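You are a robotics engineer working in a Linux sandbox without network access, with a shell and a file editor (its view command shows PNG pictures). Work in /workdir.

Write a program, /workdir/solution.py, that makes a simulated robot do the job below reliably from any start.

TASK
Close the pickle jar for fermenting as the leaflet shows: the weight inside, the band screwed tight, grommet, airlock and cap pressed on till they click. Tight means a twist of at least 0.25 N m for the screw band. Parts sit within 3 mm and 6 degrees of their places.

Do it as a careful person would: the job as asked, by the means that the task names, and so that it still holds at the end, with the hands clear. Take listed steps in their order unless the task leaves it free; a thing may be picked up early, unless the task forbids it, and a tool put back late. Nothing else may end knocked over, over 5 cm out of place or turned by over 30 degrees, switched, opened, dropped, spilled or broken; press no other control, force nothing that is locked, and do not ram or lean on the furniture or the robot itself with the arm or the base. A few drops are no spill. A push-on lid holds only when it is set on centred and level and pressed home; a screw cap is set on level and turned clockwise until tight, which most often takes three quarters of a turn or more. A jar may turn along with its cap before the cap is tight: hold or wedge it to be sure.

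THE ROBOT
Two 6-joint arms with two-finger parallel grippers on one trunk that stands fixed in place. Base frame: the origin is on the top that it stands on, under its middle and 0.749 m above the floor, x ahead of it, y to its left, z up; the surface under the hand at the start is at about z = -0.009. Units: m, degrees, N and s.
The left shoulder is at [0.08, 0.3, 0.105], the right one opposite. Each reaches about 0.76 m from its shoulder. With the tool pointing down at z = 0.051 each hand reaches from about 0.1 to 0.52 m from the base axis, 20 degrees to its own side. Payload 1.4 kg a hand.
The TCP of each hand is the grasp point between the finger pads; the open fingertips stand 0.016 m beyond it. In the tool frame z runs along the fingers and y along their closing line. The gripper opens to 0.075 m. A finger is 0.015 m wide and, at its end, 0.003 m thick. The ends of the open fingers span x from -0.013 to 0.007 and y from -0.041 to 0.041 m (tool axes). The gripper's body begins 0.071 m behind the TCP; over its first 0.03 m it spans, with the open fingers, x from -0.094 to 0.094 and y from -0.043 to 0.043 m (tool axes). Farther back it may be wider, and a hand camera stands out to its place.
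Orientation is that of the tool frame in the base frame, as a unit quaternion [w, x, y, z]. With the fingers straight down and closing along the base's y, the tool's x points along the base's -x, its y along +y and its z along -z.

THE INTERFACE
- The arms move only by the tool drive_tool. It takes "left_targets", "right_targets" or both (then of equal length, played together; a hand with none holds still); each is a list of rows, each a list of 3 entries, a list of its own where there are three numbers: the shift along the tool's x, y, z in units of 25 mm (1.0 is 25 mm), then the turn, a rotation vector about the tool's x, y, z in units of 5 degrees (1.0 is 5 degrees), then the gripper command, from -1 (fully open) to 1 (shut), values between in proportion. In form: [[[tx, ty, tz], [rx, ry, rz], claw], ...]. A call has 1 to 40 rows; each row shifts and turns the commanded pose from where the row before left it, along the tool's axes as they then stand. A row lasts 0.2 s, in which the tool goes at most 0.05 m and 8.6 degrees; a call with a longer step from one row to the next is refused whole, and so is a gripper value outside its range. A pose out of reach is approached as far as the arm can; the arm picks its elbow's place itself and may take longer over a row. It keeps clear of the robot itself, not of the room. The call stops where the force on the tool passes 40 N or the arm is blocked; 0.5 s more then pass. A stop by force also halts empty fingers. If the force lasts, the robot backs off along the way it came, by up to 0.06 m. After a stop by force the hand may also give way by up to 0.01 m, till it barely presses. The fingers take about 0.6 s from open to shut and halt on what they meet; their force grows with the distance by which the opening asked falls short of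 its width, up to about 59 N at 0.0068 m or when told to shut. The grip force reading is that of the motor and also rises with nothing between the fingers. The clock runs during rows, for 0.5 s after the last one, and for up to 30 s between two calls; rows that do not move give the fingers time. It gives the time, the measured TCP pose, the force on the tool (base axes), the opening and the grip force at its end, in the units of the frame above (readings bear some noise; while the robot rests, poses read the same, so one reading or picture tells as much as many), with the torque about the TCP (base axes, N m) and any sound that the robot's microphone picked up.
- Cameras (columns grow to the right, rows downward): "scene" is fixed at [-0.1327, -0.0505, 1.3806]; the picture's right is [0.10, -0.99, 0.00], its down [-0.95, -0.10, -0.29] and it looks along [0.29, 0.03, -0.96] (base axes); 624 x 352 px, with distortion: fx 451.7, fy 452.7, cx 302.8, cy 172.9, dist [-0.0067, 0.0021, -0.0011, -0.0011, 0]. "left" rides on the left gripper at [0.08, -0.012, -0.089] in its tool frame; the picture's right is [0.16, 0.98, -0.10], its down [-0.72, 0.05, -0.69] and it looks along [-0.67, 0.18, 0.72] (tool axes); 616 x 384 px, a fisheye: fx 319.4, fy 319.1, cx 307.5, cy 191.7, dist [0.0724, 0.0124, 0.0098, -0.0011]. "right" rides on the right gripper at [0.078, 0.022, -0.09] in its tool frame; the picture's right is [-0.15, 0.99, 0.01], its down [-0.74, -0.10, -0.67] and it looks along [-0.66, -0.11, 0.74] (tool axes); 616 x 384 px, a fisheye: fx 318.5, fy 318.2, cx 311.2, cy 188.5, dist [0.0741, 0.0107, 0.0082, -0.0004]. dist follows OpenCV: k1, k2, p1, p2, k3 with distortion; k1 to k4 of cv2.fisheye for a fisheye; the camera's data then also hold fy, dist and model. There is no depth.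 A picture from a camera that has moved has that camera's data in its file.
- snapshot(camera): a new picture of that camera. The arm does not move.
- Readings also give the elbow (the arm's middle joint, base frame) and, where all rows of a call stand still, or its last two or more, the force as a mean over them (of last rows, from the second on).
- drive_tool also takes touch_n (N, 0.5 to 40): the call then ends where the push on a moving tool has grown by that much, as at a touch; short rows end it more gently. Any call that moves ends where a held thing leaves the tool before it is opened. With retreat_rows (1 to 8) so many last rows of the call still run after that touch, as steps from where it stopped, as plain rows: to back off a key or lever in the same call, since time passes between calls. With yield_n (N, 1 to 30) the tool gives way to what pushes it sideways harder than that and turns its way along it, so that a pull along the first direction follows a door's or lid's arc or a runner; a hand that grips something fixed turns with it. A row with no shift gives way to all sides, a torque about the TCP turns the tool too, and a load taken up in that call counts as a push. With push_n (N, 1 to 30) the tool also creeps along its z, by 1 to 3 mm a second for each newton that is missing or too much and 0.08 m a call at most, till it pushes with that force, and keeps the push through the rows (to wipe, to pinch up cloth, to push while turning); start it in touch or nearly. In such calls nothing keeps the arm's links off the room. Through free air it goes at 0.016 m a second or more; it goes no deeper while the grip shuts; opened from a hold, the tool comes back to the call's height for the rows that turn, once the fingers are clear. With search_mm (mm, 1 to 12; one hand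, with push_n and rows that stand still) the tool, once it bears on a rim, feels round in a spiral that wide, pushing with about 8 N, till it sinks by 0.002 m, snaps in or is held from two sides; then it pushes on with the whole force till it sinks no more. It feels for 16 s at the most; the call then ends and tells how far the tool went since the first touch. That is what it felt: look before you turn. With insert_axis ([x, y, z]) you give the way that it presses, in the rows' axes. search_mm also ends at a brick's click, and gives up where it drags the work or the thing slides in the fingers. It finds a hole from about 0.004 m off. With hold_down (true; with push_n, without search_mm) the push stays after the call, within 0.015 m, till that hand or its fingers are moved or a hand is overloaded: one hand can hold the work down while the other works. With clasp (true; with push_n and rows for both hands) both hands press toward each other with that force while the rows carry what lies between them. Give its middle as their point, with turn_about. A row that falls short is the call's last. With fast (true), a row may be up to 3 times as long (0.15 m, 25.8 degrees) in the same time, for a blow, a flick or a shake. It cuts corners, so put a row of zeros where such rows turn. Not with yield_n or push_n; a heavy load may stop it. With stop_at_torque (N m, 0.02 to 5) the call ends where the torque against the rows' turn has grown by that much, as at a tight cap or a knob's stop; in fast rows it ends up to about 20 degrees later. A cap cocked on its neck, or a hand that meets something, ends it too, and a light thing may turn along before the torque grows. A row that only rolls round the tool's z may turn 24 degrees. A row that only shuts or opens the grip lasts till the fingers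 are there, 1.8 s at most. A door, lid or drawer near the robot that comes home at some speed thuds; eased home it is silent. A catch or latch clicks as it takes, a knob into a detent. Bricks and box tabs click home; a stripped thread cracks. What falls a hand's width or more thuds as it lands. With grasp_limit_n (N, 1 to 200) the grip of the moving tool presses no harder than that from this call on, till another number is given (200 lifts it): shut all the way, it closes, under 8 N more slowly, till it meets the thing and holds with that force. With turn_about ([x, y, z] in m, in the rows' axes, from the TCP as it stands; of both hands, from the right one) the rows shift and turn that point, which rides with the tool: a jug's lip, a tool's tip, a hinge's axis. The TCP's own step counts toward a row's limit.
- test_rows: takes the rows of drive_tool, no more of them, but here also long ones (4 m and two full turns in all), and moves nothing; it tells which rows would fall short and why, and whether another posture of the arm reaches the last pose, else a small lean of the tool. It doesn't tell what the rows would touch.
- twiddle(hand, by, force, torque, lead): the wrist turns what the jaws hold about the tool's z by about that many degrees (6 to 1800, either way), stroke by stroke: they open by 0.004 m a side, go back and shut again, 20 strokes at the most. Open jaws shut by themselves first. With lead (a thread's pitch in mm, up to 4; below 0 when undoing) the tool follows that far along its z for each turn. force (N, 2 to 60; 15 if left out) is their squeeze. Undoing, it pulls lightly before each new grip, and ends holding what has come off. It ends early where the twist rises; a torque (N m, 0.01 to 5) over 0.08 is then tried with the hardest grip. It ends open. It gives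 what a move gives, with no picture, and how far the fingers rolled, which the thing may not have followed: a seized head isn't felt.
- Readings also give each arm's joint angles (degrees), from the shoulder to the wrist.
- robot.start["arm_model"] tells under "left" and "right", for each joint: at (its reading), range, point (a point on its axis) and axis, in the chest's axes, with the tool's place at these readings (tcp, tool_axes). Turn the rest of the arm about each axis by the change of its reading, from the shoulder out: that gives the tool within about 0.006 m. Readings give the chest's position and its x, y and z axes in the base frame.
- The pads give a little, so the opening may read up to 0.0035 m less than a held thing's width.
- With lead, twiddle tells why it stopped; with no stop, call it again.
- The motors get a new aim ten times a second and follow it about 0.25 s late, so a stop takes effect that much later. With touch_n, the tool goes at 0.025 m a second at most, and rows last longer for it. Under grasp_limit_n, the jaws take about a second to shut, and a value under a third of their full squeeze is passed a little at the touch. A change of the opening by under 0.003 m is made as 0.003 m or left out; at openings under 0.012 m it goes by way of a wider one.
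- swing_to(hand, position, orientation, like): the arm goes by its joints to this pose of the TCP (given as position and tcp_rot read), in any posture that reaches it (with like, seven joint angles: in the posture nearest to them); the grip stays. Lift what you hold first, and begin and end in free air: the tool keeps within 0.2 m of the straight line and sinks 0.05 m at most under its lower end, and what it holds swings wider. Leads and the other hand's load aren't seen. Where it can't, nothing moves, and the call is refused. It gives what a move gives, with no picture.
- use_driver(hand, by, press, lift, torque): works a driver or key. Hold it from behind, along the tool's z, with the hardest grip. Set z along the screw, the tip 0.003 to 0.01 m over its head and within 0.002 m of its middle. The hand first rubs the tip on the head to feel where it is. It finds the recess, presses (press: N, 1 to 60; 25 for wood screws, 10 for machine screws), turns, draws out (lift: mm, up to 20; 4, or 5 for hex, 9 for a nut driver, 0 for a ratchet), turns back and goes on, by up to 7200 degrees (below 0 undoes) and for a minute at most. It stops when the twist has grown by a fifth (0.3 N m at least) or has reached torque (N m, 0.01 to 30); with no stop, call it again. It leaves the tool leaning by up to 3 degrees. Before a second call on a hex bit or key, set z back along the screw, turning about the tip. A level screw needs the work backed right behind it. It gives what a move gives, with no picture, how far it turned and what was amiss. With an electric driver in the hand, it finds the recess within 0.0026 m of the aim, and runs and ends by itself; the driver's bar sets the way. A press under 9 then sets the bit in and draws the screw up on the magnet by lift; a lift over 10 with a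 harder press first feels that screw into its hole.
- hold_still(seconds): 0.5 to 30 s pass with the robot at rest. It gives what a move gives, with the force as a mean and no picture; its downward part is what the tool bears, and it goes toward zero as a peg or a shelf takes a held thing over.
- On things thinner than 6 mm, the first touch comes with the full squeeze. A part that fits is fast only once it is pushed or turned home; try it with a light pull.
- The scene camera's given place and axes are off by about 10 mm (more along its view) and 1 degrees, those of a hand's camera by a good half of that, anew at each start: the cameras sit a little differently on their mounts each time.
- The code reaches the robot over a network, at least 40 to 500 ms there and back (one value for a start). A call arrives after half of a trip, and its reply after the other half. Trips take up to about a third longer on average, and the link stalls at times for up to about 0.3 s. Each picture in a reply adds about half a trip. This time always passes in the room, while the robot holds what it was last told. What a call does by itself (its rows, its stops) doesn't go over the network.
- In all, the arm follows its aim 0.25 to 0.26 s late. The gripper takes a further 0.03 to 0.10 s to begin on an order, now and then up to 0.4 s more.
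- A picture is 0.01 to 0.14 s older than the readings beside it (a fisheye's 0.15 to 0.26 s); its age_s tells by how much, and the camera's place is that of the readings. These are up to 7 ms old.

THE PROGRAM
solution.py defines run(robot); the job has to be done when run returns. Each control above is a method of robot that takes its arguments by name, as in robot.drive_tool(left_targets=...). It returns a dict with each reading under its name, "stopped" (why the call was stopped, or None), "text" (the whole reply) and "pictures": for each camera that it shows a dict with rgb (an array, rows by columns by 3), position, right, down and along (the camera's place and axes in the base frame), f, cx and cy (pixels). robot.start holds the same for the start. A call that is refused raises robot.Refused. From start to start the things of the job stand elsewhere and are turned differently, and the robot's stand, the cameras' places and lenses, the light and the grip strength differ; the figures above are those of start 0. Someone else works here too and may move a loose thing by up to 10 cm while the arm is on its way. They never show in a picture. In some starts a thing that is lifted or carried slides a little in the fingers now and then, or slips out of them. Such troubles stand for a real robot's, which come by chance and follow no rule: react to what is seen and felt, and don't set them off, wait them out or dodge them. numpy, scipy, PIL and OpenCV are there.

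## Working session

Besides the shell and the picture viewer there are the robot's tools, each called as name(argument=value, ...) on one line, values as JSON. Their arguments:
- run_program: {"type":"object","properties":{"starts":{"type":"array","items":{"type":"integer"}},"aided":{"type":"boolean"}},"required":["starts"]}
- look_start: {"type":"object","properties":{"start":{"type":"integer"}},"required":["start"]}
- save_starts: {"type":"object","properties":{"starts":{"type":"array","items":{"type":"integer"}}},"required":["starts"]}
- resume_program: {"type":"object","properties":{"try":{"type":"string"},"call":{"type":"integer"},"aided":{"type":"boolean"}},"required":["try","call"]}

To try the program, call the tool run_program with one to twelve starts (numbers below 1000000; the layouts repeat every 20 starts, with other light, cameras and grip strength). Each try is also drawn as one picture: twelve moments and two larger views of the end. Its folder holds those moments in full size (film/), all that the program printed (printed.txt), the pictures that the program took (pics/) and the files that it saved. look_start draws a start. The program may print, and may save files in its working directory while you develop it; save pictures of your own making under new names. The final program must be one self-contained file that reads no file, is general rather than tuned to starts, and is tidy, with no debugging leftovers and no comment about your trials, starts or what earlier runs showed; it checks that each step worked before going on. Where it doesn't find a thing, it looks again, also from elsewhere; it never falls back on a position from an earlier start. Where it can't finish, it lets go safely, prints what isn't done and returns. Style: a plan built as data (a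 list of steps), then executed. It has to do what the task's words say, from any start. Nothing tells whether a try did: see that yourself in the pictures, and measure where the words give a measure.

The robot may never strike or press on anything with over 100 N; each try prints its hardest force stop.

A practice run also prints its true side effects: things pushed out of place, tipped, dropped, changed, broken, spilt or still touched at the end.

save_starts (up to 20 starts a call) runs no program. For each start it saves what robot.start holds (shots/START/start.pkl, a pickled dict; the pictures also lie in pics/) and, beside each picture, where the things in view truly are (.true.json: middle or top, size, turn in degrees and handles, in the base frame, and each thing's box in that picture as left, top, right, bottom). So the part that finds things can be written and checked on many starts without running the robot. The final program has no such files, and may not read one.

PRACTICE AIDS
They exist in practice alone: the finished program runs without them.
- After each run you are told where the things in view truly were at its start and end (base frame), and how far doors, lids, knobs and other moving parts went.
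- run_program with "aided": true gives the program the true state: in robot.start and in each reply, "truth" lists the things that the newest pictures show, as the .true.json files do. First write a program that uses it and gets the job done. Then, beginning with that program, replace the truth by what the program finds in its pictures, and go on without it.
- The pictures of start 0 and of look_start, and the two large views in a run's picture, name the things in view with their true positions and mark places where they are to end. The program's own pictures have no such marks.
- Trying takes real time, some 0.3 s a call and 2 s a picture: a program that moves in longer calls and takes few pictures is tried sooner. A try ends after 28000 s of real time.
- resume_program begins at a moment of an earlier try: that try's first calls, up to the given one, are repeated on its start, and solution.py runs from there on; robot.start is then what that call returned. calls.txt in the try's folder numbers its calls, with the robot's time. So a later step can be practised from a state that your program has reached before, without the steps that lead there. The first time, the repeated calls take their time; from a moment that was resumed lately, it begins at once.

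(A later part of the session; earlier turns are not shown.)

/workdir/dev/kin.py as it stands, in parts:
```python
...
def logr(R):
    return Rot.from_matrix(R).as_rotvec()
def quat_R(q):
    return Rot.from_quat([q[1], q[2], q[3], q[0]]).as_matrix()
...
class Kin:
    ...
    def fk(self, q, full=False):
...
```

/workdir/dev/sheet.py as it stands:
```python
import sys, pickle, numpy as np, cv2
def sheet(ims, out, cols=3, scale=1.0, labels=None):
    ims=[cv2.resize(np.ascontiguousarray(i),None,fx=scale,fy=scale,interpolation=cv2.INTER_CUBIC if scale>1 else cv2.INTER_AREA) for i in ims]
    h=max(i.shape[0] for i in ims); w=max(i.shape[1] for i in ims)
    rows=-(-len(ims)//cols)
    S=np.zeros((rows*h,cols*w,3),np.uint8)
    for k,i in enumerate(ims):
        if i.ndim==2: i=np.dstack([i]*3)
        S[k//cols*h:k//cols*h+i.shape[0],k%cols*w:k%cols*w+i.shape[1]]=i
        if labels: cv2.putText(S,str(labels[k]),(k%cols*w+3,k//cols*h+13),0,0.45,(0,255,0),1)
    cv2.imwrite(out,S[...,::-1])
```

run_program(starts=[0,1,2,3,8,10], aided=true)

```text
start 0: the program ran to its end; ended at 120 s after 63 calls; force stops 0; side effects: none; picture: runs/004_start0/film.png
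truly, at the start (base frame, m): pickle jar middle [0.297, 0.159, 0.068], turned -97.0 degrees; glass weight middle [0.21, 0.342, 0.018], turned 156.0 degrees; sealing ring middle [0.296, 0.003, 0.01], turned 32.0 degrees; vented lid middle [0.429, 0.248, 0.011], turned -178.0 degrees; airlock float middle [0.214, 0.107, 0.021], turned -91.0 degrees; screw band middle [0.329, 0.305, 0.016], turned 35.0 degrees; grommet middle [0.223, -0.087, -0.002], turned 134.0 degrees; airlock middle [0.374, 0.048, 0.04], turned -89.0 degrees; airlock cap middle [0.44, 0.055, 0.012], turned 63.0 degrees; pickling board middle [0.322, 0.167, 0.007], turned -89.0 degrees; pickling leaflet middle [0.607, -0.125, 0.124], turned -87.0 degrees; vinegar cruet middle [0.252, -0.61, 0.063], turned -113.0 degrees; cruet stand middle [0.353, -0.702, 0.006], turned -88.0 degrees
truly, at the end (base frame, m): pickle jar middle [0.297, 0.159, 0.068], turned -97.0 degrees; glass weight middle [0.21, 0.342, 0.018], turned 156.0 degrees; sealing ring middle [0.296, 0.003, 0.01], turned 32.0 degrees; vented lid middle [0.429, 0.248, 0.011], turned -178.0 degrees; airlock float middle [0.214, 0.107, 0.021], turned -91.0 degrees; screw band middle [0.329, 0.305, 0.016], turned 35.0 degrees; grommet middle [0.223, -0.087, -0.002], turned 134.0 degrees; airlock middle [0.374, 0.048, 0.04], turned -89.0 degrees; airlock cap middle [0.44, 0.055, 0.012], turned 63.0 degrees; pickling board middle [0.322, 0.167, 0.007], turned -89.0 degrees; pickling leaflet middle [0.607, -0.125, 0.124], turned -87.0 degrees
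[0.309 0.305 0.2  ] err [-0.   1.4  1.5] [-0.1  0.   0.4] F [0.  0.2 1.3] M [0.01 0.03 0.01] w 0.075 0.1 t 77.5 
left go [0.309 0.305 0.061] err [1.5 1.2 1.7] [-0.2 -0.1  0. ] F [0.6 0.9 1.6] M [ 0.01  0.07 -0.04] w 0.075 0.0 t 79.2 
left go [0.319 0.305 0.056] err [ 1.8 -0.1 -0.2] [-0.4 -0.2 -0.4] F [-3.5 -1.1 -1. ] M [-0.02 -0.02  0.  ] w 0.075 0.0 t 81.0 
left go [0.309 0.305 0.2  ] err [-1.   1.8 -4. ] [-0.  -0.2  0.5] F [ 1.3 -0.5  0.7] M [ 0.04 -0.01  0.06] w 0.075 0.1 t 83.2 
left go [0.28  0.169 0.2  ] err [-0.8  2.1  0.1] [-0.2 -0.   0.3] F [-1.8  1.5 -2.6] M [-0.02 -0.05  0.05] w 0.075 0.0 t 84.8 
left go [0.28  0.169 0.165] err [-1.7  2.4  2.3] [-0.3 -0.2  0.2] F [-0.6  0.3  1.4] M [0.03 0.08 0.01] w 0.075 0.1 t 85.8 
left go [0.288 0.164 0.16 ] err [-0.6 -0.6  1.2] [-0.3 -0.1 -0.6] F [-2.7  2.3 -3.3] M [-0.06 -0.04 -0.04] w 0.075 0.1 t 87.7 
left go [0.28  0.169 0.2  ] err [-0.4  0.2  0.6] [0.2 0.1 0.3] F [ 2.2 -1.5  1.9] M [0.04 0.03 0.05] w 0.075 0.1 t 89.6 
left go [0.267 0.375 0.27 ] err [ 1.6  0.7 -0.5] [ 0.2 -0.3 -0.3] F [ 0.1  0.4 -1.8] M [ 0.04 -0.05 -0.04] w 0.075 0.0 t 92.1 
right go [ 0.211 -0.103  0.2  ] err [-0.6 -1.4 -0.1] [-0.2  0.1  0.4] F [-0.6 -0.4 -1.3] M [0.02 0.   0.02] w 0.075 0.1 t 96.1 
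right go [ 0.211 -0.103  0.04 ] err [-0.8  0.7  1.2] [-0.   0.1  0.3] F [-1.2  0.2  2.9] M [-0.03  0.05  0.04] w 0.075 0.1 t 97.8 
right go [ 0.217 -0.095  0.035] err [ 0.8  0.6 -0.4] [ 0.1 -0.2 -0.4] F [-1.6 -3.8 -1.1] M [-0.03 -0.04 -0.07] w 0.075 0.0 t 99.7 
right go [ 0.211 -0.103  0.2  ] err [0.9 1.4 0.2] [-0.3 -0.   0.5] F [-0.2 -0.3 -2.4] M [ 0.1  -0.03  0.06] w 0.075 0.1 t 102.0 
right go [ 0.267 -0.375  0.27 ] err [ 3.8 -1.7 -0.2] [-0.3 -0.  -0.1] F [ 0.4  2.  -3.1] M [-0.03 -0.08 -0.02] w 0.075 0.0 t 104.8 
left go [0.28 0.06 0.22] err [-1.1  0.2  0.5] [ 0.1  0.2 -0.1] F [-0.7  3.6 -2.3] M [ 0.05  0.03 -0.04] w 0.075 0.0 t 107.7 
right go [ 0.22 -0.06  0.26] err [ 1.3 -0.5 -1.1] [-0.4  0.2  0.2] F [ 0.8 -0.5  1.5] M [0.01 0.   0.01] w 0.075 0.1 t 110.6 
left go [0.28 0.06 0.22] err [-1.3 -0.3  0.3] [ 0.1  0.  -0. ] F [ 0.4 -1.6  2.3] M [ 0.    0.02 -0.04] w 0.06 0.1 t 112.5 
left go [0.28 0.06 0.22] err [-0.1 -0.4  0.3] [ 0.  0. -0.] F [-1.5  1.6 -2.8] M [0.   0.02 0.05] w 0.04 0.1 t 114.4 
left go [0.28 0.06 0.22] err [-0.1 -0.4  0.4] [ 0.  0. -0.] F [-0.3 -0.2  0.4] M [-0.01  0.02 -0.03] w 0.02 0.1 t 116.3 
left go [0.28 0.06 0.22] err [-0.2 -0.9  0.4] [ 0.  0. -0.] F [-1.1  2.4 -3.1] M [ 0.   -0.01  0.  ] w 0.0 45.5 t 118.3

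start 1: the program ran to its end; ended at 158 s after 87 calls; force stops 0; side effects: none; picture: runs/004_start1/film.png
truly, at the start (base frame, m): pickle jar middle [0.296, 0.099, 0.07], turned 83.0 degrees; glass weight middle [0.449, 0.319, 0.02], turned -75.0 degrees; sealing ring middle [0.273, 0.254, 0.012], turned 104.0 degrees; vented lid middle [0.386, 0.144, 0.013], turned -142.0 degrees; airlock float middle [0.245, -0.146, 0.008], turned 49.0 degrees; screw band middle [0.251, 0.348, 0.018], turned -170.0 degrees; grommet middle [0.183, -0.078, 0.015], turned 115.0 degrees; airlock middle [0.373, 0.004, 0.042], turned -93.0 degrees; airlock cap middle [0.36, -0.094, 0.014], turned 46.0 degrees; pickling board middle [0.328, 0.127, 0.009], turned -93.0 degrees; pickling leaflet middle [0.584, -0.095, 0.126], turned -93.0 degrees
truly, at the end (base frame, m): pickle jar middle [0.296, 0.099, 0.07], turned 83.0 degrees; glass weight middle [0.449, 0.319, 0.02], turned -75.0 degrees; sealing ring middle [0.273, 0.254, 0.012], turned 104.0 degrees; vented lid middle [0.386, 0.144, 0.013], turned -142.0 degrees; airlock float middle [0.245, -0.146, 0.008], turned 49.0 degrees; screw band middle [0.251, 0.348, 0.018], turned -170.0 degrees; grommet middle [0.183, -0.078, 0.015], turned 115.0 degrees; airlock middle [0.373, 0.004, 0.042], turned -93.0 degrees; airlock cap middle [0.36, -0.094, 0.014], turned 46.0 degrees; pickling board middle [0.328, 0.127, 0.009], turned -93.0 degrees; pickling leaflet middle [0.584, -0.095, 0.126], turned -93.0 degrees
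4 -0.02  0.06] w 0.0749 0.1 t 113.3 
right go [ 0.344 -0.105  0.2  ] err [-0.9 -0.7  0.2] [-0.   0.1  0.5] F [-3.1 -2.7 -3.2] M [-0.01  0.01  0.03] w 0.0749 0.0 t 117.4 
right go [ 0.344 -0.105  0.055] err [-0.2 -0.1  0.5] [0. 0. 0.] F [-0.6  1.3  2.2] M [-0.04  0.07 -0.04] w 0.0749 0.1 t 119.1 
right go [ 0.352 -0.1    0.05 ] err [ 0.6 -0.8 -0.2] [ 0.  -0.1 -0.5] F [-3.6 -3.8 -1.3] M [ 0.07 -0.02 -0.04] w 0.0749 0.0 t 121.2 
right go [ 0.344 -0.105  0.2  ] err [ 2.   0.8 -1.7] [-0.2  0.1  0.5] F [-1.3 -1.3 -1.8] M [ 0.04 -0.06  0.01] w 0.0749 0.1 t 123.5 
right go [ 0.173 -0.095  0.2  ] err [ 2.   1.4 -0.2] [ 0.  -0.   0.3] F [1.6 1.4 2.5] M [0.03 0.04 0.05] w 0.0749 0.0 t 125.6 
right go [ 0.173 -0.095  0.057] err [ 1.6 -1.5  0.6] [-0.  -0.1 -0.1] F [ 0.1 -0.1  2.2] M [-0.11  0.02 -0.03] w 0.0749 0.0 t 127.3 
right go [ 0.178 -0.087  0.052] err [ 2.4 -0.8 -0.4] [-0.2 -0.2 -0.2] F [-2.6 -2.8 -1.6] M [-0.02 -0.07 -0.02] w 0.0749 0.0 t 129.5 
right go [ 0.173 -0.095  0.2  ] err [ 0.1  2.  -1.3] [-0.1  0.2  0.7] F [ 0.1 -2.  -3. ] M [ 0.07 -0.01  0.05] w 0.0749 0.0 t 131.8 
right go [ 0.23  -0.159  0.2  ] err [1.  0.6 0.4] [-0.  -0.3 -0.1] F [-0.4 -0.5 -0.8] M [ 0.05 -0.05  0.03] w 0.0749 0.1 t 133.5 
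right go [ 0.23  -0.159  0.058] err [-0.4 -1.   1.2] [-0.1 -0.1 -0.4] F [-0.2  1.4  2.1] M [-0.05  0.04 -0.06] w 0.0749 0.1 t 135.2 
right go [ 0.237 -0.152  0.053] err [ 1.4 -0.4 -0.7] [-0.1 -0.3 -0.3] F [-2.2 -3.  -1.2] M [ 0.03 -0.04 -0.05] w 0.0749 0.0 t 137.3 
right go [ 0.23  -0.159  0.2  ] err [ 1.8  2.7 -0.9] [-0.   0.   0.3] F [-0.4 -1.2 -1.9] M [-0.02 -0.04  0.  ] w 0.0749 0.0 t 139.6 
right go [ 0.267 -0.375  0.27 ] err [2.  0.2 0.1] [-0.4 -0.3 -0.5] F [ 1.3  0.6 -1.1] M [ 0.02 -0.06 -0.02] w 0.0749 0.0 t 142.2 
left go [0.28 0.06 0.22] err [-1.9  1.9 -0.8] [ 0.3 -0.1 -0.2] F [-0.6  0.9 -0.4] M [ 0.04  0.04 -0.06] w 0.0749 0.0 t 145.1 
right go [ 0.22 -0.06  0.26] err [-0.8  0.2 -1.7] [-0.4  0.1  0.2] F [-1.4 -1.2 -4.1] M [-0.02  0.02 -0.01] w 0.0749 0.0 t 148.1 
left go [0.28 0.06 0.22] err [-1.1  1.6 -0.5] [ 0.1 -0.  -0.3] F [-0.1 -1.2  1.6] M [ 0.06  0.03 -0.01] w 0.0601 0.0 t 150.2 
left go [0.28 0.06 0.22] err [-0.5  0.9 -0.5] [ 0.1 -0.  -0.3] F [-2.7  0.6 -3. ] M [0.   0.   0.03] w 0.0399 0.1 t 152.4 
left go [0.28 0.06 0.22] err [-0.7  0.9 -0.4] [ 0.1 -0.  -0.3] F [ 0.   0.4 -0.6] M [ 0.   -0.03  0.02] w 0.0201 0.1 t 154.6 
left go [0.28 0.06 0.22] err [-0.8  0.8 -0.4] [ 0.1 -0.  -0.3] F [-0.9 -0.2 -0.7] M [0.02 0.   0.03] w 0.0 41.9 t 156.7

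start 2: the program ran to its end; ended at 133 s after 91 calls; force stops 0; side effects: none; picture: runs/004_start2/film.png
truly, at the start (base frame, m): pickle jar middle [0.35, 0.045, 0.072], turned 6.0 degrees; glass weight middle [0.412, 0.244, 0.021], turned 5.0 degrees; sealing ring middle [0.275, 0.289, 0.014], turned 98.0 degrees; vented lid middle [0.394, 0.34, -0.001], turned 57.0 degrees; airlock float middle [0.323, -0.047, 0.025], turned 68.0 degrees; screw band middle [0.512, 0.127, 0.017], turned 115.0 degrees; grommet middle [0.304, -0.195, 0.002], turned -116.0 degrees; airlock middle [0.402, -0.065, 0.043], turned -94.0 degrees; airlock cap middle [0.458, -0.111, 0.016], turned 108.0 degrees; pickling leaflet middle [0.615, -0.16, 0.127], turned -94.0 degrees; pickling board middle [0.36, 0.058, 0.011], turned -94.0 degrees; vinegar cruet middle [0.201, -0.684, 0.067], turned -114.0 degrees
truly, at the end (base frame, m): pickle jar middle [0.35, 0.045, 0.072], turned 6.0 degrees; glass weight middle [0.412, 0.244, 0.021], turned 5.0 degrees; sealing ring middle [0.275, 0.289, 0.014], turned 98.0 degrees; vented lid middle [0.394, 0.34, -0.001], turned 57.0 degrees; airlock float middle [0.323, -0.047, 0.025], turned 68.0 degrees; screw band middle [0.512, 0.127, 0.017], turned 115.0 degrees; grommet middle [0.304, -0.195, 0.002], turned -116.0 degrees; airlock middle [0.402, -0.065, 0.043], turned -94.0 degrees; airlock cap middle [0.458, -0.111, 0.016], turned 108.0 degrees; pickling board middle [0.36, 0.058, 0.011], turned -94.0 degrees; pickling leaflet middle [0.615, -0.16, 0.127], turned -94.0 degrees
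err [ 1.  -0.3  0.2] [ 0.1 -0.4 -0.1] F [-5.3 -3.9 -1.7] M [ 0.02 -0.01 -0.03] w 0.075 0.1 t 101.3 
right go [ 0.386 -0.076  0.2  ] err [-3.3 -0.1 -2.9] [-0.2  0.2  0.4] F [ 1.1 -0.5 -0.6] M [-0.01  0.02  0.03] w 0.075 0.1 t 102.7 
right go [ 0.44 -0.12  0.2 ] err [-0.7  0.4  2.1] [-0.  -0.4  0.3] F [-5.9 -2.2 -3.9] M [ 0.02 -0.03  0.  ] w 0.075 0.1 t 103.7 
right go [ 0.44  -0.12   0.057] err [-0.1  0.2  4.3] [ 0.  -0.1  0.1] F [-0.3  0.4  1.4] M [-0.01  0.08 -0.05] w 0.075 0.0 t 105.1 
right go [ 0.449 -0.115  0.052] err [2.1 0.7 1.2] [ 0.1 -0.3 -0.4] F [-4.5 -2.6 -2. ] M [ 0.   -0.02  0.  ] w 0.075 0.0 t 106.5 
right go [ 0.44 -0.12  0.2 ] err [ 2.   2.8 -0.1] [-0.  -0.1  0.5] F [ 0.9  1.1 -1. ] M [ 0.   -0.06  0.03] w 0.075 0.0 t 108.1 
right go [ 0.286 -0.203  0.2  ] err [ 0.3  1.7 -1.1] [-0.1  0.   0.4] F [2.  0.4 2.5] M [0.01 0.03 0.03] w 0.075 0.0 t 109.5 
right go [ 0.286 -0.203  0.044] err [ 1.6  1.2 -2.2] [-0.1 -0.2  0.2] F [1.  0.  0.9] M [-0.05  0.05  0.  ] w 0.075 0.0 t 111.0 
right go [ 0.295 -0.199  0.039] err [ 1.2  0.4 -1.1] [-0.1 -0.2 -0.2] F [-2.8 -0.9 -0.8] M [ 0.04 -0.04 -0.04] w 0.075 0.1 t 112.6 
right go [ 0.286 -0.203  0.2  ] err [1.  1.8 0.4] [0.1 0.2 0.5] F [ 0.6  0.2 -0.6] M [ 0.01 -0.01  0.04] w 0.075 0.1 t 114.4 
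right go [0.337 0.03  0.2  ] err [ 1.2 -1.2  1.6] [ 0.2 -0.3 -0.2] F [-3.2 -4.2 -4.3] M [ 0.03 -0.02  0.02] w 0.075 0.1 t 116.2 
right go [0.337 0.03  0.169] err [-0.1 -0.3  2.1] [ 0.1 -0.4  0.1] F [-0.1  0.5  1.7] M [0.   0.03 0.05] w 0.075 0.0 t 117.0 
right go [0.337 0.03  0.2  ] err [ 0.3  0.  -0.7] [-0.3  0.1  0.1] F [3.5 4.8 3.9] M [0.01 0.04 0.01] w 0.075 0.1 t 118.0 
right go [ 0.267 -0.375  0.27 ] err [ 2.4  1.  -0.2] [-0.3 -0.2  0.2] F [ 0.9 -0.7  2.2] M [ 0.01 -0.04  0.02] w 0.075 0.0 t 121.5 
left go [0.28 0.06 0.22] err [2.4 0.4 4.3] [-0.2 -0.4  0. ] F [-2.6  1.9 -3.2] M [-0.03 -0.06  0.03] w 0.075 0.0 t 124.1 
right go [ 0.22 -0.06  0.26] err [ 0.4  0.6 -2.2] [-0.2  0.1  0. ] F [0.  0.5 1.1] M [-0.03  0.04  0.05] w 0.075 0.1 t 126.7 
left go [0.28 0.06 0.22] err [2.  0.3 3.2] [-0.2 -0.3 -0.1] F [ 0.8 -1.2  2. ] M [0.03 0.01 0.03] w 0.06 0.1 t 128.1 
left go [0.28 0.06 0.22] err [1.9 0.2 3.2] [-0.2 -0.3 -0.1] F [ 1.1 -0.5  1.1] M [ 0.01 -0.01 -0.01] w 0.04 0.1 t 129.5 
left go [0.28 0.06 0.22] err [1.9 0.2 3.2] [-0.2 -0.3 -0.1] F [ 0.  -2.   1.3] M [ 0.   -0.04  0.  ] w 0.02 0.1 t 130.9 
left go [0.28 0.06 0.22] err [1.9 0.2 3.2] [-0.1 -0.1 -0.1] F [0.4 0.3 0. ] M [-0.01  0.02 -0.01] w 0.0 45.3 t 132.3

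start 3: the program ran to its end; ended at 144 s after 91 calls; force stops 0; side effects: none; picture: runs/004_start3/film.png
truly, at the start (base frame, m): pickle jar middle [0.212, 0.128, 0.073], turned -126.0 degrees; glass weight middle [0.439, 0.057, 0.022], turned 24.0 degrees; sealing ring middle [0.416, 0.121, 0.015], turned 28.0 degrees; vented lid middle [0.31, -0.096, 0.015], turned -83.0 degrees; airlock float middle [0.409, -0.086, 0.026], turned -55.0 degrees; screw band middle [0.35, 0.158, 0.021], turned -111.0 degrees; grommet middle [0.216, -0.019, 0.018], turned -179.0 degrees; airlock middle [0.347, -0.177, 0.044], turned -95.0 degrees; airlock cap middle [0.29, -0.267, 0.017], turned -90.0 degrees; pickling leaflet middle [0.55, -0.255, 0.128], turned -97.0 degrees; pickling board middle [0.309, -0.053, 0.012], turned -95.0 degrees
truly, at the end (base frame, m): pickle jar middle [0.212, 0.128, 0.073], turned -126.0 degrees; glass weight middle [0.439, 0.057, 0.022], turned 24.0 degrees; sealing ring middle [0.416, 0.121, 0.015], turned 28.0 degrees; vented lid middle [0.31, -0.096, 0.015], turned -83.0 degrees; airlock float middle [0.409, -0.086, 0.026], turned -55.0 degrees; screw band middle [0.35, 0.158, 0.021], turned -111.0 degrees; grommet middle [0.216, -0.019, 0.018], turned -179.0 degrees; airlock middle [0.347, -0.177, 0.044], turned -95.0 degrees; airlock cap middle [0.29, -0.267, 0.017], turned -90.0 degrees; pickling board middle [0.309, -0.053, 0.012], turned -95.0 degrees; pickling leaflet middle [0.55, -0.255, 0.128], turned -97.0 degrees
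 F [-1.9 -3.1 -0.7] M [ 0.03 -0.04 -0.05] w 0.075 0.1 t 107.8 
right go [ 0.206 -0.036  0.2  ] err [ 1.4  1.3 -3.1] [-0.3  0.   0.5] F [-0.9  0.2 -2.9] M [ 0.06 -0.06  0.02] w 0.075 0.0 t 109.6 
right go [ 0.392 -0.096  0.2  ] err [-1.7  1.2 -2.3] [ 0.1 -0.2  0.7] F [-5.2 -2.9 -3.6] M [-0.03  0.02 -0.01] w 0.075 0.2 t 111.5 
right go [ 0.392 -0.096  0.076] err [-0.4  0.8  1.4] [ 0.1 -0.   0.3] F [-4.3 -1.7 -1.2] M [0.05 0.   0.  ] w 0.075 0.0 t 113.2 
right go [ 0.4   -0.091  0.071] err [ 0.1 -0.3 -0.1] [ 0.1 -0.5 -0.3] F [-5.7 -3.4 -1.7] M [-0.03 -0.04 -0.01] w 0.075 0.0 t 114.9 
right go [ 0.392 -0.096  0.2  ] err [ 1.4  2.4 -3.1] [-0.1  0.   0.7] F [-2.3 -1.4 -3.4] M [ 0.03 -0.02  0.01] w 0.075 0.2 t 116.7 
right go [ 0.295 -0.109  0.2  ] err [-0.9 -1.5 -1.6] [-0.3  0.3 -0.1] F [2.9 1.5 2.5] M [-0.07  0.04  0.  ] w 0.075 0.0 t 118.2 
right go [ 0.295 -0.109  0.055] err [ 0.6 -2.   1.4] [-0.  -0.   0.1] F [-0.7  0.2  1.1] M [-0.01  0.07 -0.05] w 0.075 0.1 t 119.8 
right go [ 0.302 -0.102  0.05 ] err [ 2.  -1.6 -1. ] [ 0.3 -0.4 -0.3] F [-3.1 -2.5 -0.8] M [ 0.    0.   -0.06] w 0.075 0.0 t 121.4 
right go [ 0.295 -0.109  0.2  ] err [ 1.   1.2 -1.7] [-0.1 -0.2  0.5] F [ 0.3  0.6 -3.2] M [ 0.06 -0.01  0.04] w 0.075 0.1 t 123.2 
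right go [0.205 0.109 0.2  ] err [ 0.3 -0.  -1.8] [ 0.3 -0.3  0.1] F [0.5 1.7 0.8] M [0.01 0.   0.02] w 0.075 0.1 t 125.1 
right go [0.205 0.109 0.17 ] err [-0.6  0.1 -0.4] [ 0.3 -0.1  0.3] F [-2.5 -5.4 -2.7] M [ 0.01 -0.04  0.03] w 0.075 0.1 t 126.0 
right go [0.205 0.109 0.2  ] err [-0.2 -1.2 -4.2] [-0.5  0.   0. ] F [-0.4  1.3 -3. ] M [ 0.08 -0.03 -0.04] w 0.075 0.0 t 127.2 
right go [ 0.267 -0.375  0.27 ] err [ 2.4 -0.2  2.1] [-0.5 -0.1  0.4] F [1.1 0.4 2.3] M [-0.02 -0.04  0.01] w 0.075 0.1 t 131.6 
left go [0.28 0.06 0.22] err [ 0.   0.4 -0.8] [ 0.1  0.  -0.2] F [-2.2  2.7 -3.3] M [-0.03 -0.02 -0.01] w 0.075 0.1 t 134.4 
right go [ 0.22 -0.06  0.26] err [ 0.9 -2.2 -2.4] [-0.2  0.4 -0.2] F [0.9 2.5 2.4] M [-0.04  0.06 -0.05] w 0.075 0.0 t 137.1 
left go [0.28 0.06 0.22] err [ 0.8 -0.5 -0.1] [-0.  -0.1 -0. ] F [-0.7  0.3 -0.8] M [-0.02 -0.03 -0.02] w 0.06 0.0 t 138.8 
left go [0.28 0.06 0.22] err [ 0.7 -0.3 -1.2] [ 0.  0. -0.] F [ 0.4 -1.2  0.3] M [0.01 0.04 0.03] w 0.0401 0.1 t 140.4 
left go [0.28 0.06 0.22] err [ 0.8 -0.9 -1.2] [ 0.1  0.  -0.2] F [-1.9  2.4 -1.5] M [-0.01  0.   -0.02] w 0.0199 0.0 t 142.0 
left go [0.28 0.06 0.22] err [ 0.7 -0.9 -1.1] [ 0.1  0.  -0.2] F [ 0.  -0.3 -0.7] M [ 0.01  0.01 -0.03] w 0.0 42.9 t 143.6

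start 8: the program ran to its end; ended at 120 s after 75 calls; force stops 0; side effects: none; picture: runs/004_start8/film.png
truly, at the start (base frame, m): pickle jar middle [0.3, -0.174, 0.07], turned -52.0 degrees; glass weight middle [0.466, 0.162, 0.02], turned -67.0 degrees; sealing ring middle [0.358, 0.24, 0.012], turned 13.0 degrees; vented lid middle [0.411, 0.002, 0.013], turned -54.0 degrees; airlock float middle [0.304, -0.085, 0.023], turned -92.0 degrees; screw band middle [0.262, 0.01, 0.018], turned 33.0 degrees; grommet middle [0.28, 0.064, 0.015], turned -178.0 degrees; airlock middle [0.418, -0.059, 0.042], turned -59.0 degrees; airlock cap middle [0.42, -0.111, 0.014], turned 171.0 degrees; pickling board middle [0.347, 0.05, 0.009], turned -80.0 degrees; pickling leaflet middle [0.638, -0.091, 0.126], turned -81.0 degrees; vinegar cruet middle [0.342, -0.693, 0.065], turned -30.0 degrees
truly, at the end (base frame, m): pickle jar middle [0.3, -0.174, 0.07], turned -52.0 degrees; glass weight middle [0.466, 0.162, 0.02], turned -67.0 degrees; sealing ring middle [0.358, 0.24, 0.012], turned 13.0 degrees; vented lid middle [0.411, 0.002, 0.013], turned -54.0 degrees; airlock float middle [0.304, -0.085, 0.023], turned -92.0 degrees; screw band middle [0.262, 0.01, 0.018], turned 33.0 degrees; grommet middle [0.28, 0.064, 0.015], turned -178.0 degrees; airlock middle [0.418, -0.059, 0.042], turned -59.0 degrees; airlock cap middle [0.42, -0.111, 0.014], turned 171.0 degrees; pickling board middle [0.347, 0.05, 0.009], turned -80.0 degrees; pickling leaflet middle [0.638, -0.091, 0.126], turned -81.0 degrees
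 -0.6] [ 0.1 -0.1 -0. ] F [-5.6  1.4 -3.8] M [-0.01 -0.01  0.02] w 0.0749 0.0 t 84.3 
left go [0.447 0.168 0.066] err [-0.1 -0.8  2.1] [ 0.1 -0.2  0. ] F [-1.5  0.5  1.8] M [0.06 0.03 0.04] w 0.0749 0.1 t 85.8 
left go [0.457 0.165 0.061] err [ 0.7 -1.1  0.6] [-0.1 -0.1 -0.3] F [-6.2  1.9 -0.7] M [-0.02  0.01 -0.04] w 0.0749 0.1 t 87.3 
left go [0.447 0.168 0.2  ] err [ 0.6 -0.6 -1.5] [0.3 0.3 0.6] F [-0.7 -0.4 -2.4] M [ 0.02 -0.04  0.05] w 0.0749 0.1 t 89.0 
left go [0.251 0.026 0.2  ] err [-1.  -0.9 -0.2] [0.2 0.2 0.1] F [ 2.1 -2.   0.6] M [-0.04  0.02 -0.02] w 0.0749 0.0 t 90.9 
left go [0.251 0.026 0.063] err [ 0.5 -2.3 -0.4] [-0.3 -0.   0.4] F [-1.2 -0.5  2.5] M [0.03 0.07 0.02] w 0.0749 0.1 t 92.3 
left go [0.256 0.018 0.058] err [ 0.7 -2.4 -0.4] [-0.1  0.1 -0.4] F [-2.8  5.1 -0.8] M [-0.08  0.01 -0.03] w 0.0749 0.1 t 93.9 
left go [0.251 0.026 0.2  ] err [ 0.8 -1.8 -3.4] [-0.1 -0.2  0.6] F [-1.4  2.3 -2.9] M [-0.05 -0.06  0.04] w 0.0749 0.0 t 95.6 
left go [0.267 0.375 0.27 ] err [ 1.3  0.2 -0.6] [0.3 0.1 0.2] F [-0.3 -0.3 -1.2] M [ 0.06 -0.07 -0.03] w 0.0749 0.1 t 98.7 
right go [ 0.282 -0.183  0.2  ] err [-2.1 -1.1 -1.3] [ 0.1  0.1 -0.3] F [-0.5 -1.5 -1.6] M [0.02 0.   0.04] w 0.0749 0.1 t 101.7 
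right go [ 0.282 -0.183  0.167] err [-3.1 -0.3 -0.8] [-0.1  0.1 -0.1] F [1.5 0.1 1.4] M [-0.01  0.09 -0.05] w 0.0749 0.1 t 102.6 
right go [ 0.291 -0.179  0.162] err [-0.  -1.2 -0.9] [-0.1 -0.3 -0.4] F [-2.  -1.6 -1.8] M [ 0.04 -0.05  0.02] w 0.0749 0.1 t 104.1 
right go [ 0.282 -0.183  0.2  ] err [-2.5 -1.3 -0.9] [-0.2  0.4  0.4] F [3.2 0.7 2.3] M [-0.01  0.04  0.03] w 0.0749 0.0 t 105.8 
right go [ 0.267 -0.375  0.27 ] err [ 1.3 -1.   1.3] [-0.3 -0.2  0.5] F [ 0.6 -0.2 -0.3] M [-0.01  0.    0.04] w 0.0749 0.1 t 107.7 
left go [0.28 0.06 0.22] err [-0.3 -1.2  1. ] [-0.2  0.2 -0.3] F [-0.2  3.5 -1.4] M [ 0.01  0.08 -0.06] w 0.0749 0.0 t 110.4 
right go [ 0.22 -0.06  0.26] err [-3.8 -0.6 -2.1] [-0.5  0.1 -0.1] F [-0.7 -1.7 -2.3] M [0.01 0.01 0.03] w 0.0749 0.0 t 113.1 
left go [0.28 0.06 0.22] err [-0.3 -1.4 -0.1] [ 0.1  0.  -0.2] F [ 1.5 -2.2  2. ] M [ 0.03  0.08 -0.06] w 0.0601 0.1 t 114.6 
left go [0.28 0.06 0.22] err [ 0.1 -2.7  1. ] [-0.1  0.2  0. ] F [-2.3  1.4 -3. ] M [ 0.01 -0.01 -0.07] w 0.0399 0.0 t 116.1 
left go [0.28 0.06 0.22] err [ 0.6 -2.3  1. ] [-0.1  0.2  0. ] F [0.4 0.8 0.2] M [-0.02  0.03 -0.01] w 0.0201 0.1 t 117.6 
left go [0.28 0.06 0.22] err [ 0.9 -2.3  0.9] [-0.1  0.2  0. ] F [0.2 0.4 0.5] M [-0.01  0.02  0.02] w 0.0 43.8 t 119.2

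start 10: the program ran to its end; ended at 125 s after 81 calls; force stops 0; side effects: none; picture: runs/004_start10/film.png
truly, at the start (base frame, m): pickle jar middle [0.229, 0.039, 0.077], turned -13.0 degrees; glass weight middle [0.195, 0.319, 0.018], turned 12.0 degrees; sealing ring middle [0.167, 0.169, 0.019], turned -63.0 degrees; vented lid middle [0.288, 0.297, 0.019], turned -67.0 degrees; airlock float middle [0.241, -0.154, 0.03], turned -134.0 degrees; screw band middle [0.361, 0.054, 0.025], turned 83.0 degrees; grommet middle [0.179, -0.047, 0.022], turned -86.0 degrees; airlock middle [0.339, -0.053, 0.048], turned -93.0 degrees; airlock cap middle [0.281, -0.202, 0.006], turned -70.0 degrees; pickling leaflet middle [0.549, -0.145, 0.133], turned -87.0 degrees; pickling board middle [0.281, 0.064, 0.016], turned -86.0 degrees
truly, at the end (base frame, m): pickle jar middle [0.229, 0.039, 0.077], turned -13.0 degrees; glass weight middle [0.195, 0.319, 0.018], turned 12.0 degrees; sealing ring middle [0.167, 0.169, 0.019], turned -63.0 degrees; vented lid middle [0.288, 0.297, 0.019], turned -67.0 degrees; airlock float middle [0.241, -0.154, 0.03], turned -134.0 degrees; screw band middle [0.361, 0.054, 0.025], turned 83.0 degrees; grommet middle [0.179, -0.047, 0.022], turned -86.0 degrees; airlock middle [0.339, -0.053, 0.048], turned -93.0 degrees; airlock cap middle [0.281, -0.202, 0.006], turned -70.0 degrees; pickling board middle [0.281, 0.064, 0.016], turned -86.0 degrees; pickling leaflet middle [0.549, -0.145, 0.133], turned -87.0 degrees
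1.7] M [-0.04  0.05  0.01] w 0.0751 0.0 t 92.3 
right go [ 0.263 -0.21   0.2  ] err [ 2.2  3.3 -1.4] [-0.  -0.5  0.4] F [1.3 0.5 2.4] M [-0.01 -0.04  0.04] w 0.0751 0.1 t 93.8 
right go [ 0.263 -0.21   0.047] err [-0.4  0.8 -0.5] [-0.4  0.  -0.4] F [-0.1  0.9  1.5] M [-0.03  0.01 -0.03] w 0.0751 0.0 t 95.3 
right go [ 0.272 -0.206  0.042] err [ 0.1 -0.4 -1.2] [-0.1 -0.5 -0.2] F [-2.8 -1.6 -1.6] M [-0.01 -0.05 -0.02] w 0.0751 0.0 t 96.8 
right go [ 0.263 -0.21   0.2  ] err [-0.9  1.  -2.8] [-0.1 -0.1  0.5] F [ 0.  -0.1 -3.6] M [ 0.07 -0.06  0.05] w 0.0751 0.1 t 98.5 
right go [ 0.225 -0.167  0.2  ] err [ 1.5  1.5 -0.3] [-0.1 -0.3  0.2] F [0.7 0.4 1.7] M [ 0.03 -0.01  0.07] w 0.0751 0.1 t 99.5 
right go [ 0.225 -0.167  0.08 ] err [ 0.4 -0.5 -1.3] [ 0.  -0.1 -0.3] F [-0.6  0.2  0.9] M [-0.08  0.03 -0.05] w 0.0751 0.1 t 100.8 
right go [ 0.233 -0.16   0.075] err [ 1.4 -0.  -1.2] [-0.2 -0.2 -0.3] F [-2.8 -1.4 -1.7] M [-0.01 -0.05 -0.04] w 0.0751 0.0 t 102.3 
right go [ 0.225 -0.167  0.2  ] err [ 1.5  0.8 -0.9] [-0.1 -0.1  0.5] F [-0.6 -0.7 -2.9] M [ 0.07 -0.03  0.05] w 0.0751 0.0 t 104.0 
right go [0.22  0.021 0.2  ] err [ 0.4  1.5 -1.4] [ 0.   0.2 -0. ] F [-2.9 -3.3 -3.3] M [ 0.03 -0.03 -0.05] w 0.0751 0.1 t 106.0 
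right go [0.22  0.021 0.174] err [ 0.3  2.8 -0. ] [ 0.4 -0.3  0.1] F [0.1 0.4 2. ] M [-0.03  0.01 -0.01] w 0.0751 0.0 t 106.8 
right go [0.225 0.03  0.169] err [ 0.3  1.  -1.1] [ 0.  -0.1 -0.2] F [1.1 1.9 2. ] M [ 0.01  0.04 -0.06] w 0.0751 0.0 t 108.4 
right go [0.22  0.021 0.2  ] err [-0.6  0.2 -1.9] [-0.4  0.   0.5] F [1.9 3.1 2.8] M [-0.09  0.09  0.02] w 0.0751 0.0 t 109.9 
right go [ 0.267 -0.375  0.27 ] err [ 1.2 -0.4 -1.5] [-0.5 -0.3 -0.4] F [ 2.3 -0.6  0.7] M [-0.02 -0.06 -0.05] w 0.0751 0.0 t 113.4 
left go [0.28 0.06 0.22] err [-2.6 -0.5  0.8] [-0.4  0.2 -0.1] F [-0.3  1.1 -0.4] M [ 0.    0.04 -0.01] w 0.0751 0.0 t 116.2 
right go [ 0.22 -0.06  0.26] err [-2.1  0.4 -2.2] [-0.5  0.2  0.2] F [-1.  -2.6 -3.7] M [-0.07  0.05  0.  ] w 0.0751 0.0 t 118.8 
left go [0.28 0.06 0.22] err [-0.7 -1.1  1.3] [-0.3  0.  -0. ] F [-1.7  2.9 -2.3] M [-0.04 -0.02  0.  ] w 0.0598 0.0 t 120.3 
left go [0.28 0.06 0.22] err [-1.1 -0.8  0.5] [-0.3  0.1 -0. ] F [ 1.2 -0.6  1.8] M [ 0.03 -0.01  0.01] w 0.0401 0.2 t 121.8 
left go [0.28 0.06 0.22] err [-1.1 -0.8  0.4] [-0.3  0.1 -0. ] F [ 0.   0.4 -0.5] M [-0.01  0.02  0.02] w 0.0201 0.0 t 123.3 
left go [0.28 0.06 0.22] err [-1.1 -0.9  0.4] [-0.3  0.1 -0. ] F [-0.5 -0.3 -0.5] M [0.   0.03 0.01] w 0.0 43.3 t 124.8
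```

```bash
cd /workdir/dev && head -26 ../runs/004_start1/printed.txt | cut -c1-200; python3 -c "
from sheet import *
L=pickle.load(open('../runs/004_start1/log.pkl','rb'))
print([(i,l['tag']) for i,l in enumerate(L)])
ims=[l['pictures'][l['cam']]['rgb'][::-1,::-1] for l in L]
sheet([ims[i] for i,l in enumerate(L) if l['tag'] in ('survey','gripper','fingers','parked')][:12]+[ims[-1]],'../v/a.png',4,0.75)
from kin import *
st=pickle.load(open('../shots/1/start.pkl','rb'))
for l in L[1:20:2]:
    s=l['cam'];k=Kin(st['arm_model'][s],np.array(st['chest position']))
    p,R=k.fk(np.radians(l['read'][s+'_joint angles'])[Kin.J]); print(s,((p-l['read'][s+'_position'])*1e3).round(1),np.degrees(logr(R@quat_R(l['read'][s+'_tcp_rot']).T)).round(2))
"
```

```text
left go [0.377 0.298 0.22 ] err [-0.2 -1.3 -0.6] [-0.1  0.3 -0.1] F [3.7 0.5 3.4] M [-0.01  0.05  0.04] w 0.0749 0.0 t 1.5 
left go [0.135 0.507 0.27 ] err [ 0.2  0.1 -0.4] [0.2 0.1 0.7] F [0.6 1.5 2.6] M [-0.02  0.    0.05] w 0.0749 0.1 t 4.5 
right go [ 0.378 -0.297  0.22 ] err [-0.1  0.9 -0.9] [0.1 0.2 0. ] F [3.2 0.5 0.6] M [ 0.02  0.   -0.02] w 0.0749 0.1 t 6.2 
right go [ 0.135 -0.507  0.27 ] err [-0.2 -1.4  1.3] [-0.5  0.1 -0.3] F [ 0.6 -0.8  2.6] M [-0.1  -0.03 -0.05] w 0.0749 0.1 t 9.1 
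left go [0.27  0.119 0.29 ] err [-2.6  1.  -0.5] [ 0.4 -0.3 -0.2] F [-0.8  1.2 -1. ] M [ 0.04 -0.02  0.  ] w 0.0749 0.0 t 13.0 
left go [0.333 0.352 0.29 ] err [ 0.2 -0.3  0.1] [-0.2 -0.4  0.3] F [-0.7  0.3 -1.8] M [-0.02 -0.02  0.03] w 0.0749 0.0 t 19.4 
left go [0.253 0.248 0.22 ] err [ 1.5 -0.6  0.5] [ 0.2 -0.4 -0.6] F [ 2.4 -1.4  2. ] M [ 0.05 -0.07 -0.07] w 0.0749 0.1 t 23.4 
left go [0.105 0.026 0.29 ] err [-1.4  1.7 -2.4] [ 0.3 -0.3 -0.2] F [ 1.6 -1.2  1.7] M [ 0.06 -0.06 -0.01] w 0.0749 0.1 t 26.9 
left go [0.302 0.164 0.29 ] err [-1.1 -0.4 -1.7] [-0.6  0.1  0.2] F [-0.2  3.  -3.2] M [-0.07  0.02  0.  ] w 0.0749 0.1 t 33.2 
left go [0.175 0.136 0.22 ] err [ 0.2 -0.7 -0.7] [ 0.1 -0.5 -0.2] F [ 1.5 -1.5  1.7] M [-0.01 -0.04 -0.08] w 0.0749 0.1 t 37.2 
left go [0.135 0.507 0.27 ] err [-1.  -1.5 -1.5] [-0.4  0.   0.2] F [-0.5  1.2  0.8] M [-0.06  0.01 -0.05] w 0.0749 0.1 t 42.0 
right go [ 0.333 -0.352  0.29 ] err [ 0.3  0.8 -0.2] [ 0.8 -0.1 -0. ] F [-1.2 -2.3 -3.3] M [ 0.1  -0.05 -0.01] w 0.0749 0.0 t 46.9 
right go [ 0.27  -0.119  0.29 ] err [-0.2 -0.4 -0.4] [-0.6 -0.2  0.3] F [1.4 0.5 1.4] M [-0.1   0.01  0.04] w 0.0749 0.1 t 53.3 
right go [ 0.253 -0.248  0.22 ] err [0.9 1.4 0.5] [ 0.2 -0.3  0.1] F [ 1.7 -0.3  2.4] M [ 0.07  0.01 -0.08] w 0.0749 0.1 t 57.2 
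right go [ 0.302 -0.164  0.29 ] err [-1.7 -0.6 -1.1] [0.3 0.3 0.1] F [ 0.8 -1.2  0.7] M [0.03 0.1  0.  ] w 0.0749 0.1 t 62.0 
right go [ 0.105 -0.026  0.29 ] err [ 0.  -1.4 -1.2] [-0.4 -0.5  0.4] F [-1.9 -1.3 -3.8] M [ 0.02 -0.1   0.03] w 0.0749 0.0 t 68.3 
right go [ 0.175 -0.136  0.22 ] err [-0.4  0.9 -0.6] [ 0.4  0.4 -0.3] F [-0.1 -0.1 -0.2] M [ 0.07 -0.02 -0.04] w 0.0749 0.0 t 72.2 
right go [ 0.135 -0.507  0.27 ] err [-1.4  0.2 -0.4] [ 0.   0.2 -0.3] F [-0.8  1.1 -3.3] M [-0.01  0.01 -0.07] w 0.0749 0.1 t 77.0 
left go [0.253 0.258 0.2  ] err [-1.4 -0.3 -0.4] [-0.1  0.4 -0.6] F [1.8 0.9 2.5] M [-0.04  0.04 -0.04] w 0.0749 0.0 t 79.9 
left go [0.253 0.258 0.051] err [ 0.1 -1.7 13.3] [-0.3 -1.  -0.2] F [ 2.7 -0.2  5.3] M [ 0.15  0.68 -0.05] w 0.0749 0.0 t 81.6 {'left hand out of reach, approached as far as the arm can': "row 4 (row 
left go [0.263 0.256 0.046] err [-0.8  0.5 -1.5] [ 0.   0.2 -0.2] F [-3.2  0.1 -1.5] M [-0.01 -0.02 -0.06] w 0.0749 0.0 t 83.7 
left go [0.253 0.258 0.2  ] err [ 1.2  1.3 -1.3] [0.2 0.5 0.4] F [-1.3  0.5 -2.7] M [ 0.01 -0.06  0.05] w 0.0749 0.1 t 86.1 
left go [0.429 0.318 0.2  ] err [-2.6  1.1 -3.5] [-0.1  0.9  0.5] F [-4.5 -0.4 -2.1] M [-0.01  0.05  0.02] w 0.0749 0.0 t 88.2 
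left go [0.429 0.318 0.066] err [-1.7  1.3 -2.5] [-0.   0.3  0.3] F [-0.8 -0.4  1.1] M [ 0.    0.05 -0.01] w 0.0749 0.0 t 89.9 
left go [0.439 0.319 0.061] err [-0.6  0.9 -2.6] [ 0.   0.1 -0.4] F [-5.1 -1.  -1.6] M [-0.02 -0.05 -0.02] w 0.0749 0.1 t 92.1 
left go [0.429 0.318 0.2  ] err [ 2.5  2.  -4.3] [0.2 0.6 0.4] F [-1.5 -0.6 -3.3] M [ 0.01 -0.09  0.06] w 0.0749 0.0 t 94.4 
[(0, 'parked'), (1, 'survey'), (2, 'survey'), (3, 'survey'), (4, 'survey'), (5, 'survey'), (6, 'survey'), (7, 'survey'), (8, 'survey'), (9, 'survey'), (10, 'survey'), (11, 'survey'), (12, 'survey'), (13, 'sealing ring'), (14, 'sealing ring'), (15, 'glass weight'), (16, 'glass weight'), (17, 'screw band'), (18, 'screw band'), (19, 'pickle jar'), (20, 'pickle jar'), (21, 'airlock cap'), (22, 'airlock cap'), (23, 'grommet'), (24, 'grommet'), (25, 'airlock float'), (26, 'airlock float'), (27, 'gripper'), (28, 'fingers'), (29, 'fingers'), (30, 'fingers'), (31, 'fingers'), (32, 'gripper')]
left [0.5 0.2 0.4] [-0.06 -0.08 -0.04]
left [0.  0.  0.2] [-0.07 -0.08  0.08]
left [ 0.  -0.2  0. ] [ 0.09  0.03 -0.01]
right [ 0.2  0.1 -0.3] [-0.09  0.06  0.01]
right [0.3 0.3 0.2] [ 0.02 -0.05 -0.05]
right [ 0.2 -0.1  0. ] [-0.02 -0.03  0.04]
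left [ 0.1 -0.1  0.2] [-0.08  0.   -0.12]
left [ 0.1 -0.1 -0. ] [-0.01 -0.03 -0.05]
left [-0.1 -0.   0. ] [ 0.01  0.06 -0.05]
left [ 0.3 -0.2  0.3] [-0.03 -0.05 -0.05]
```

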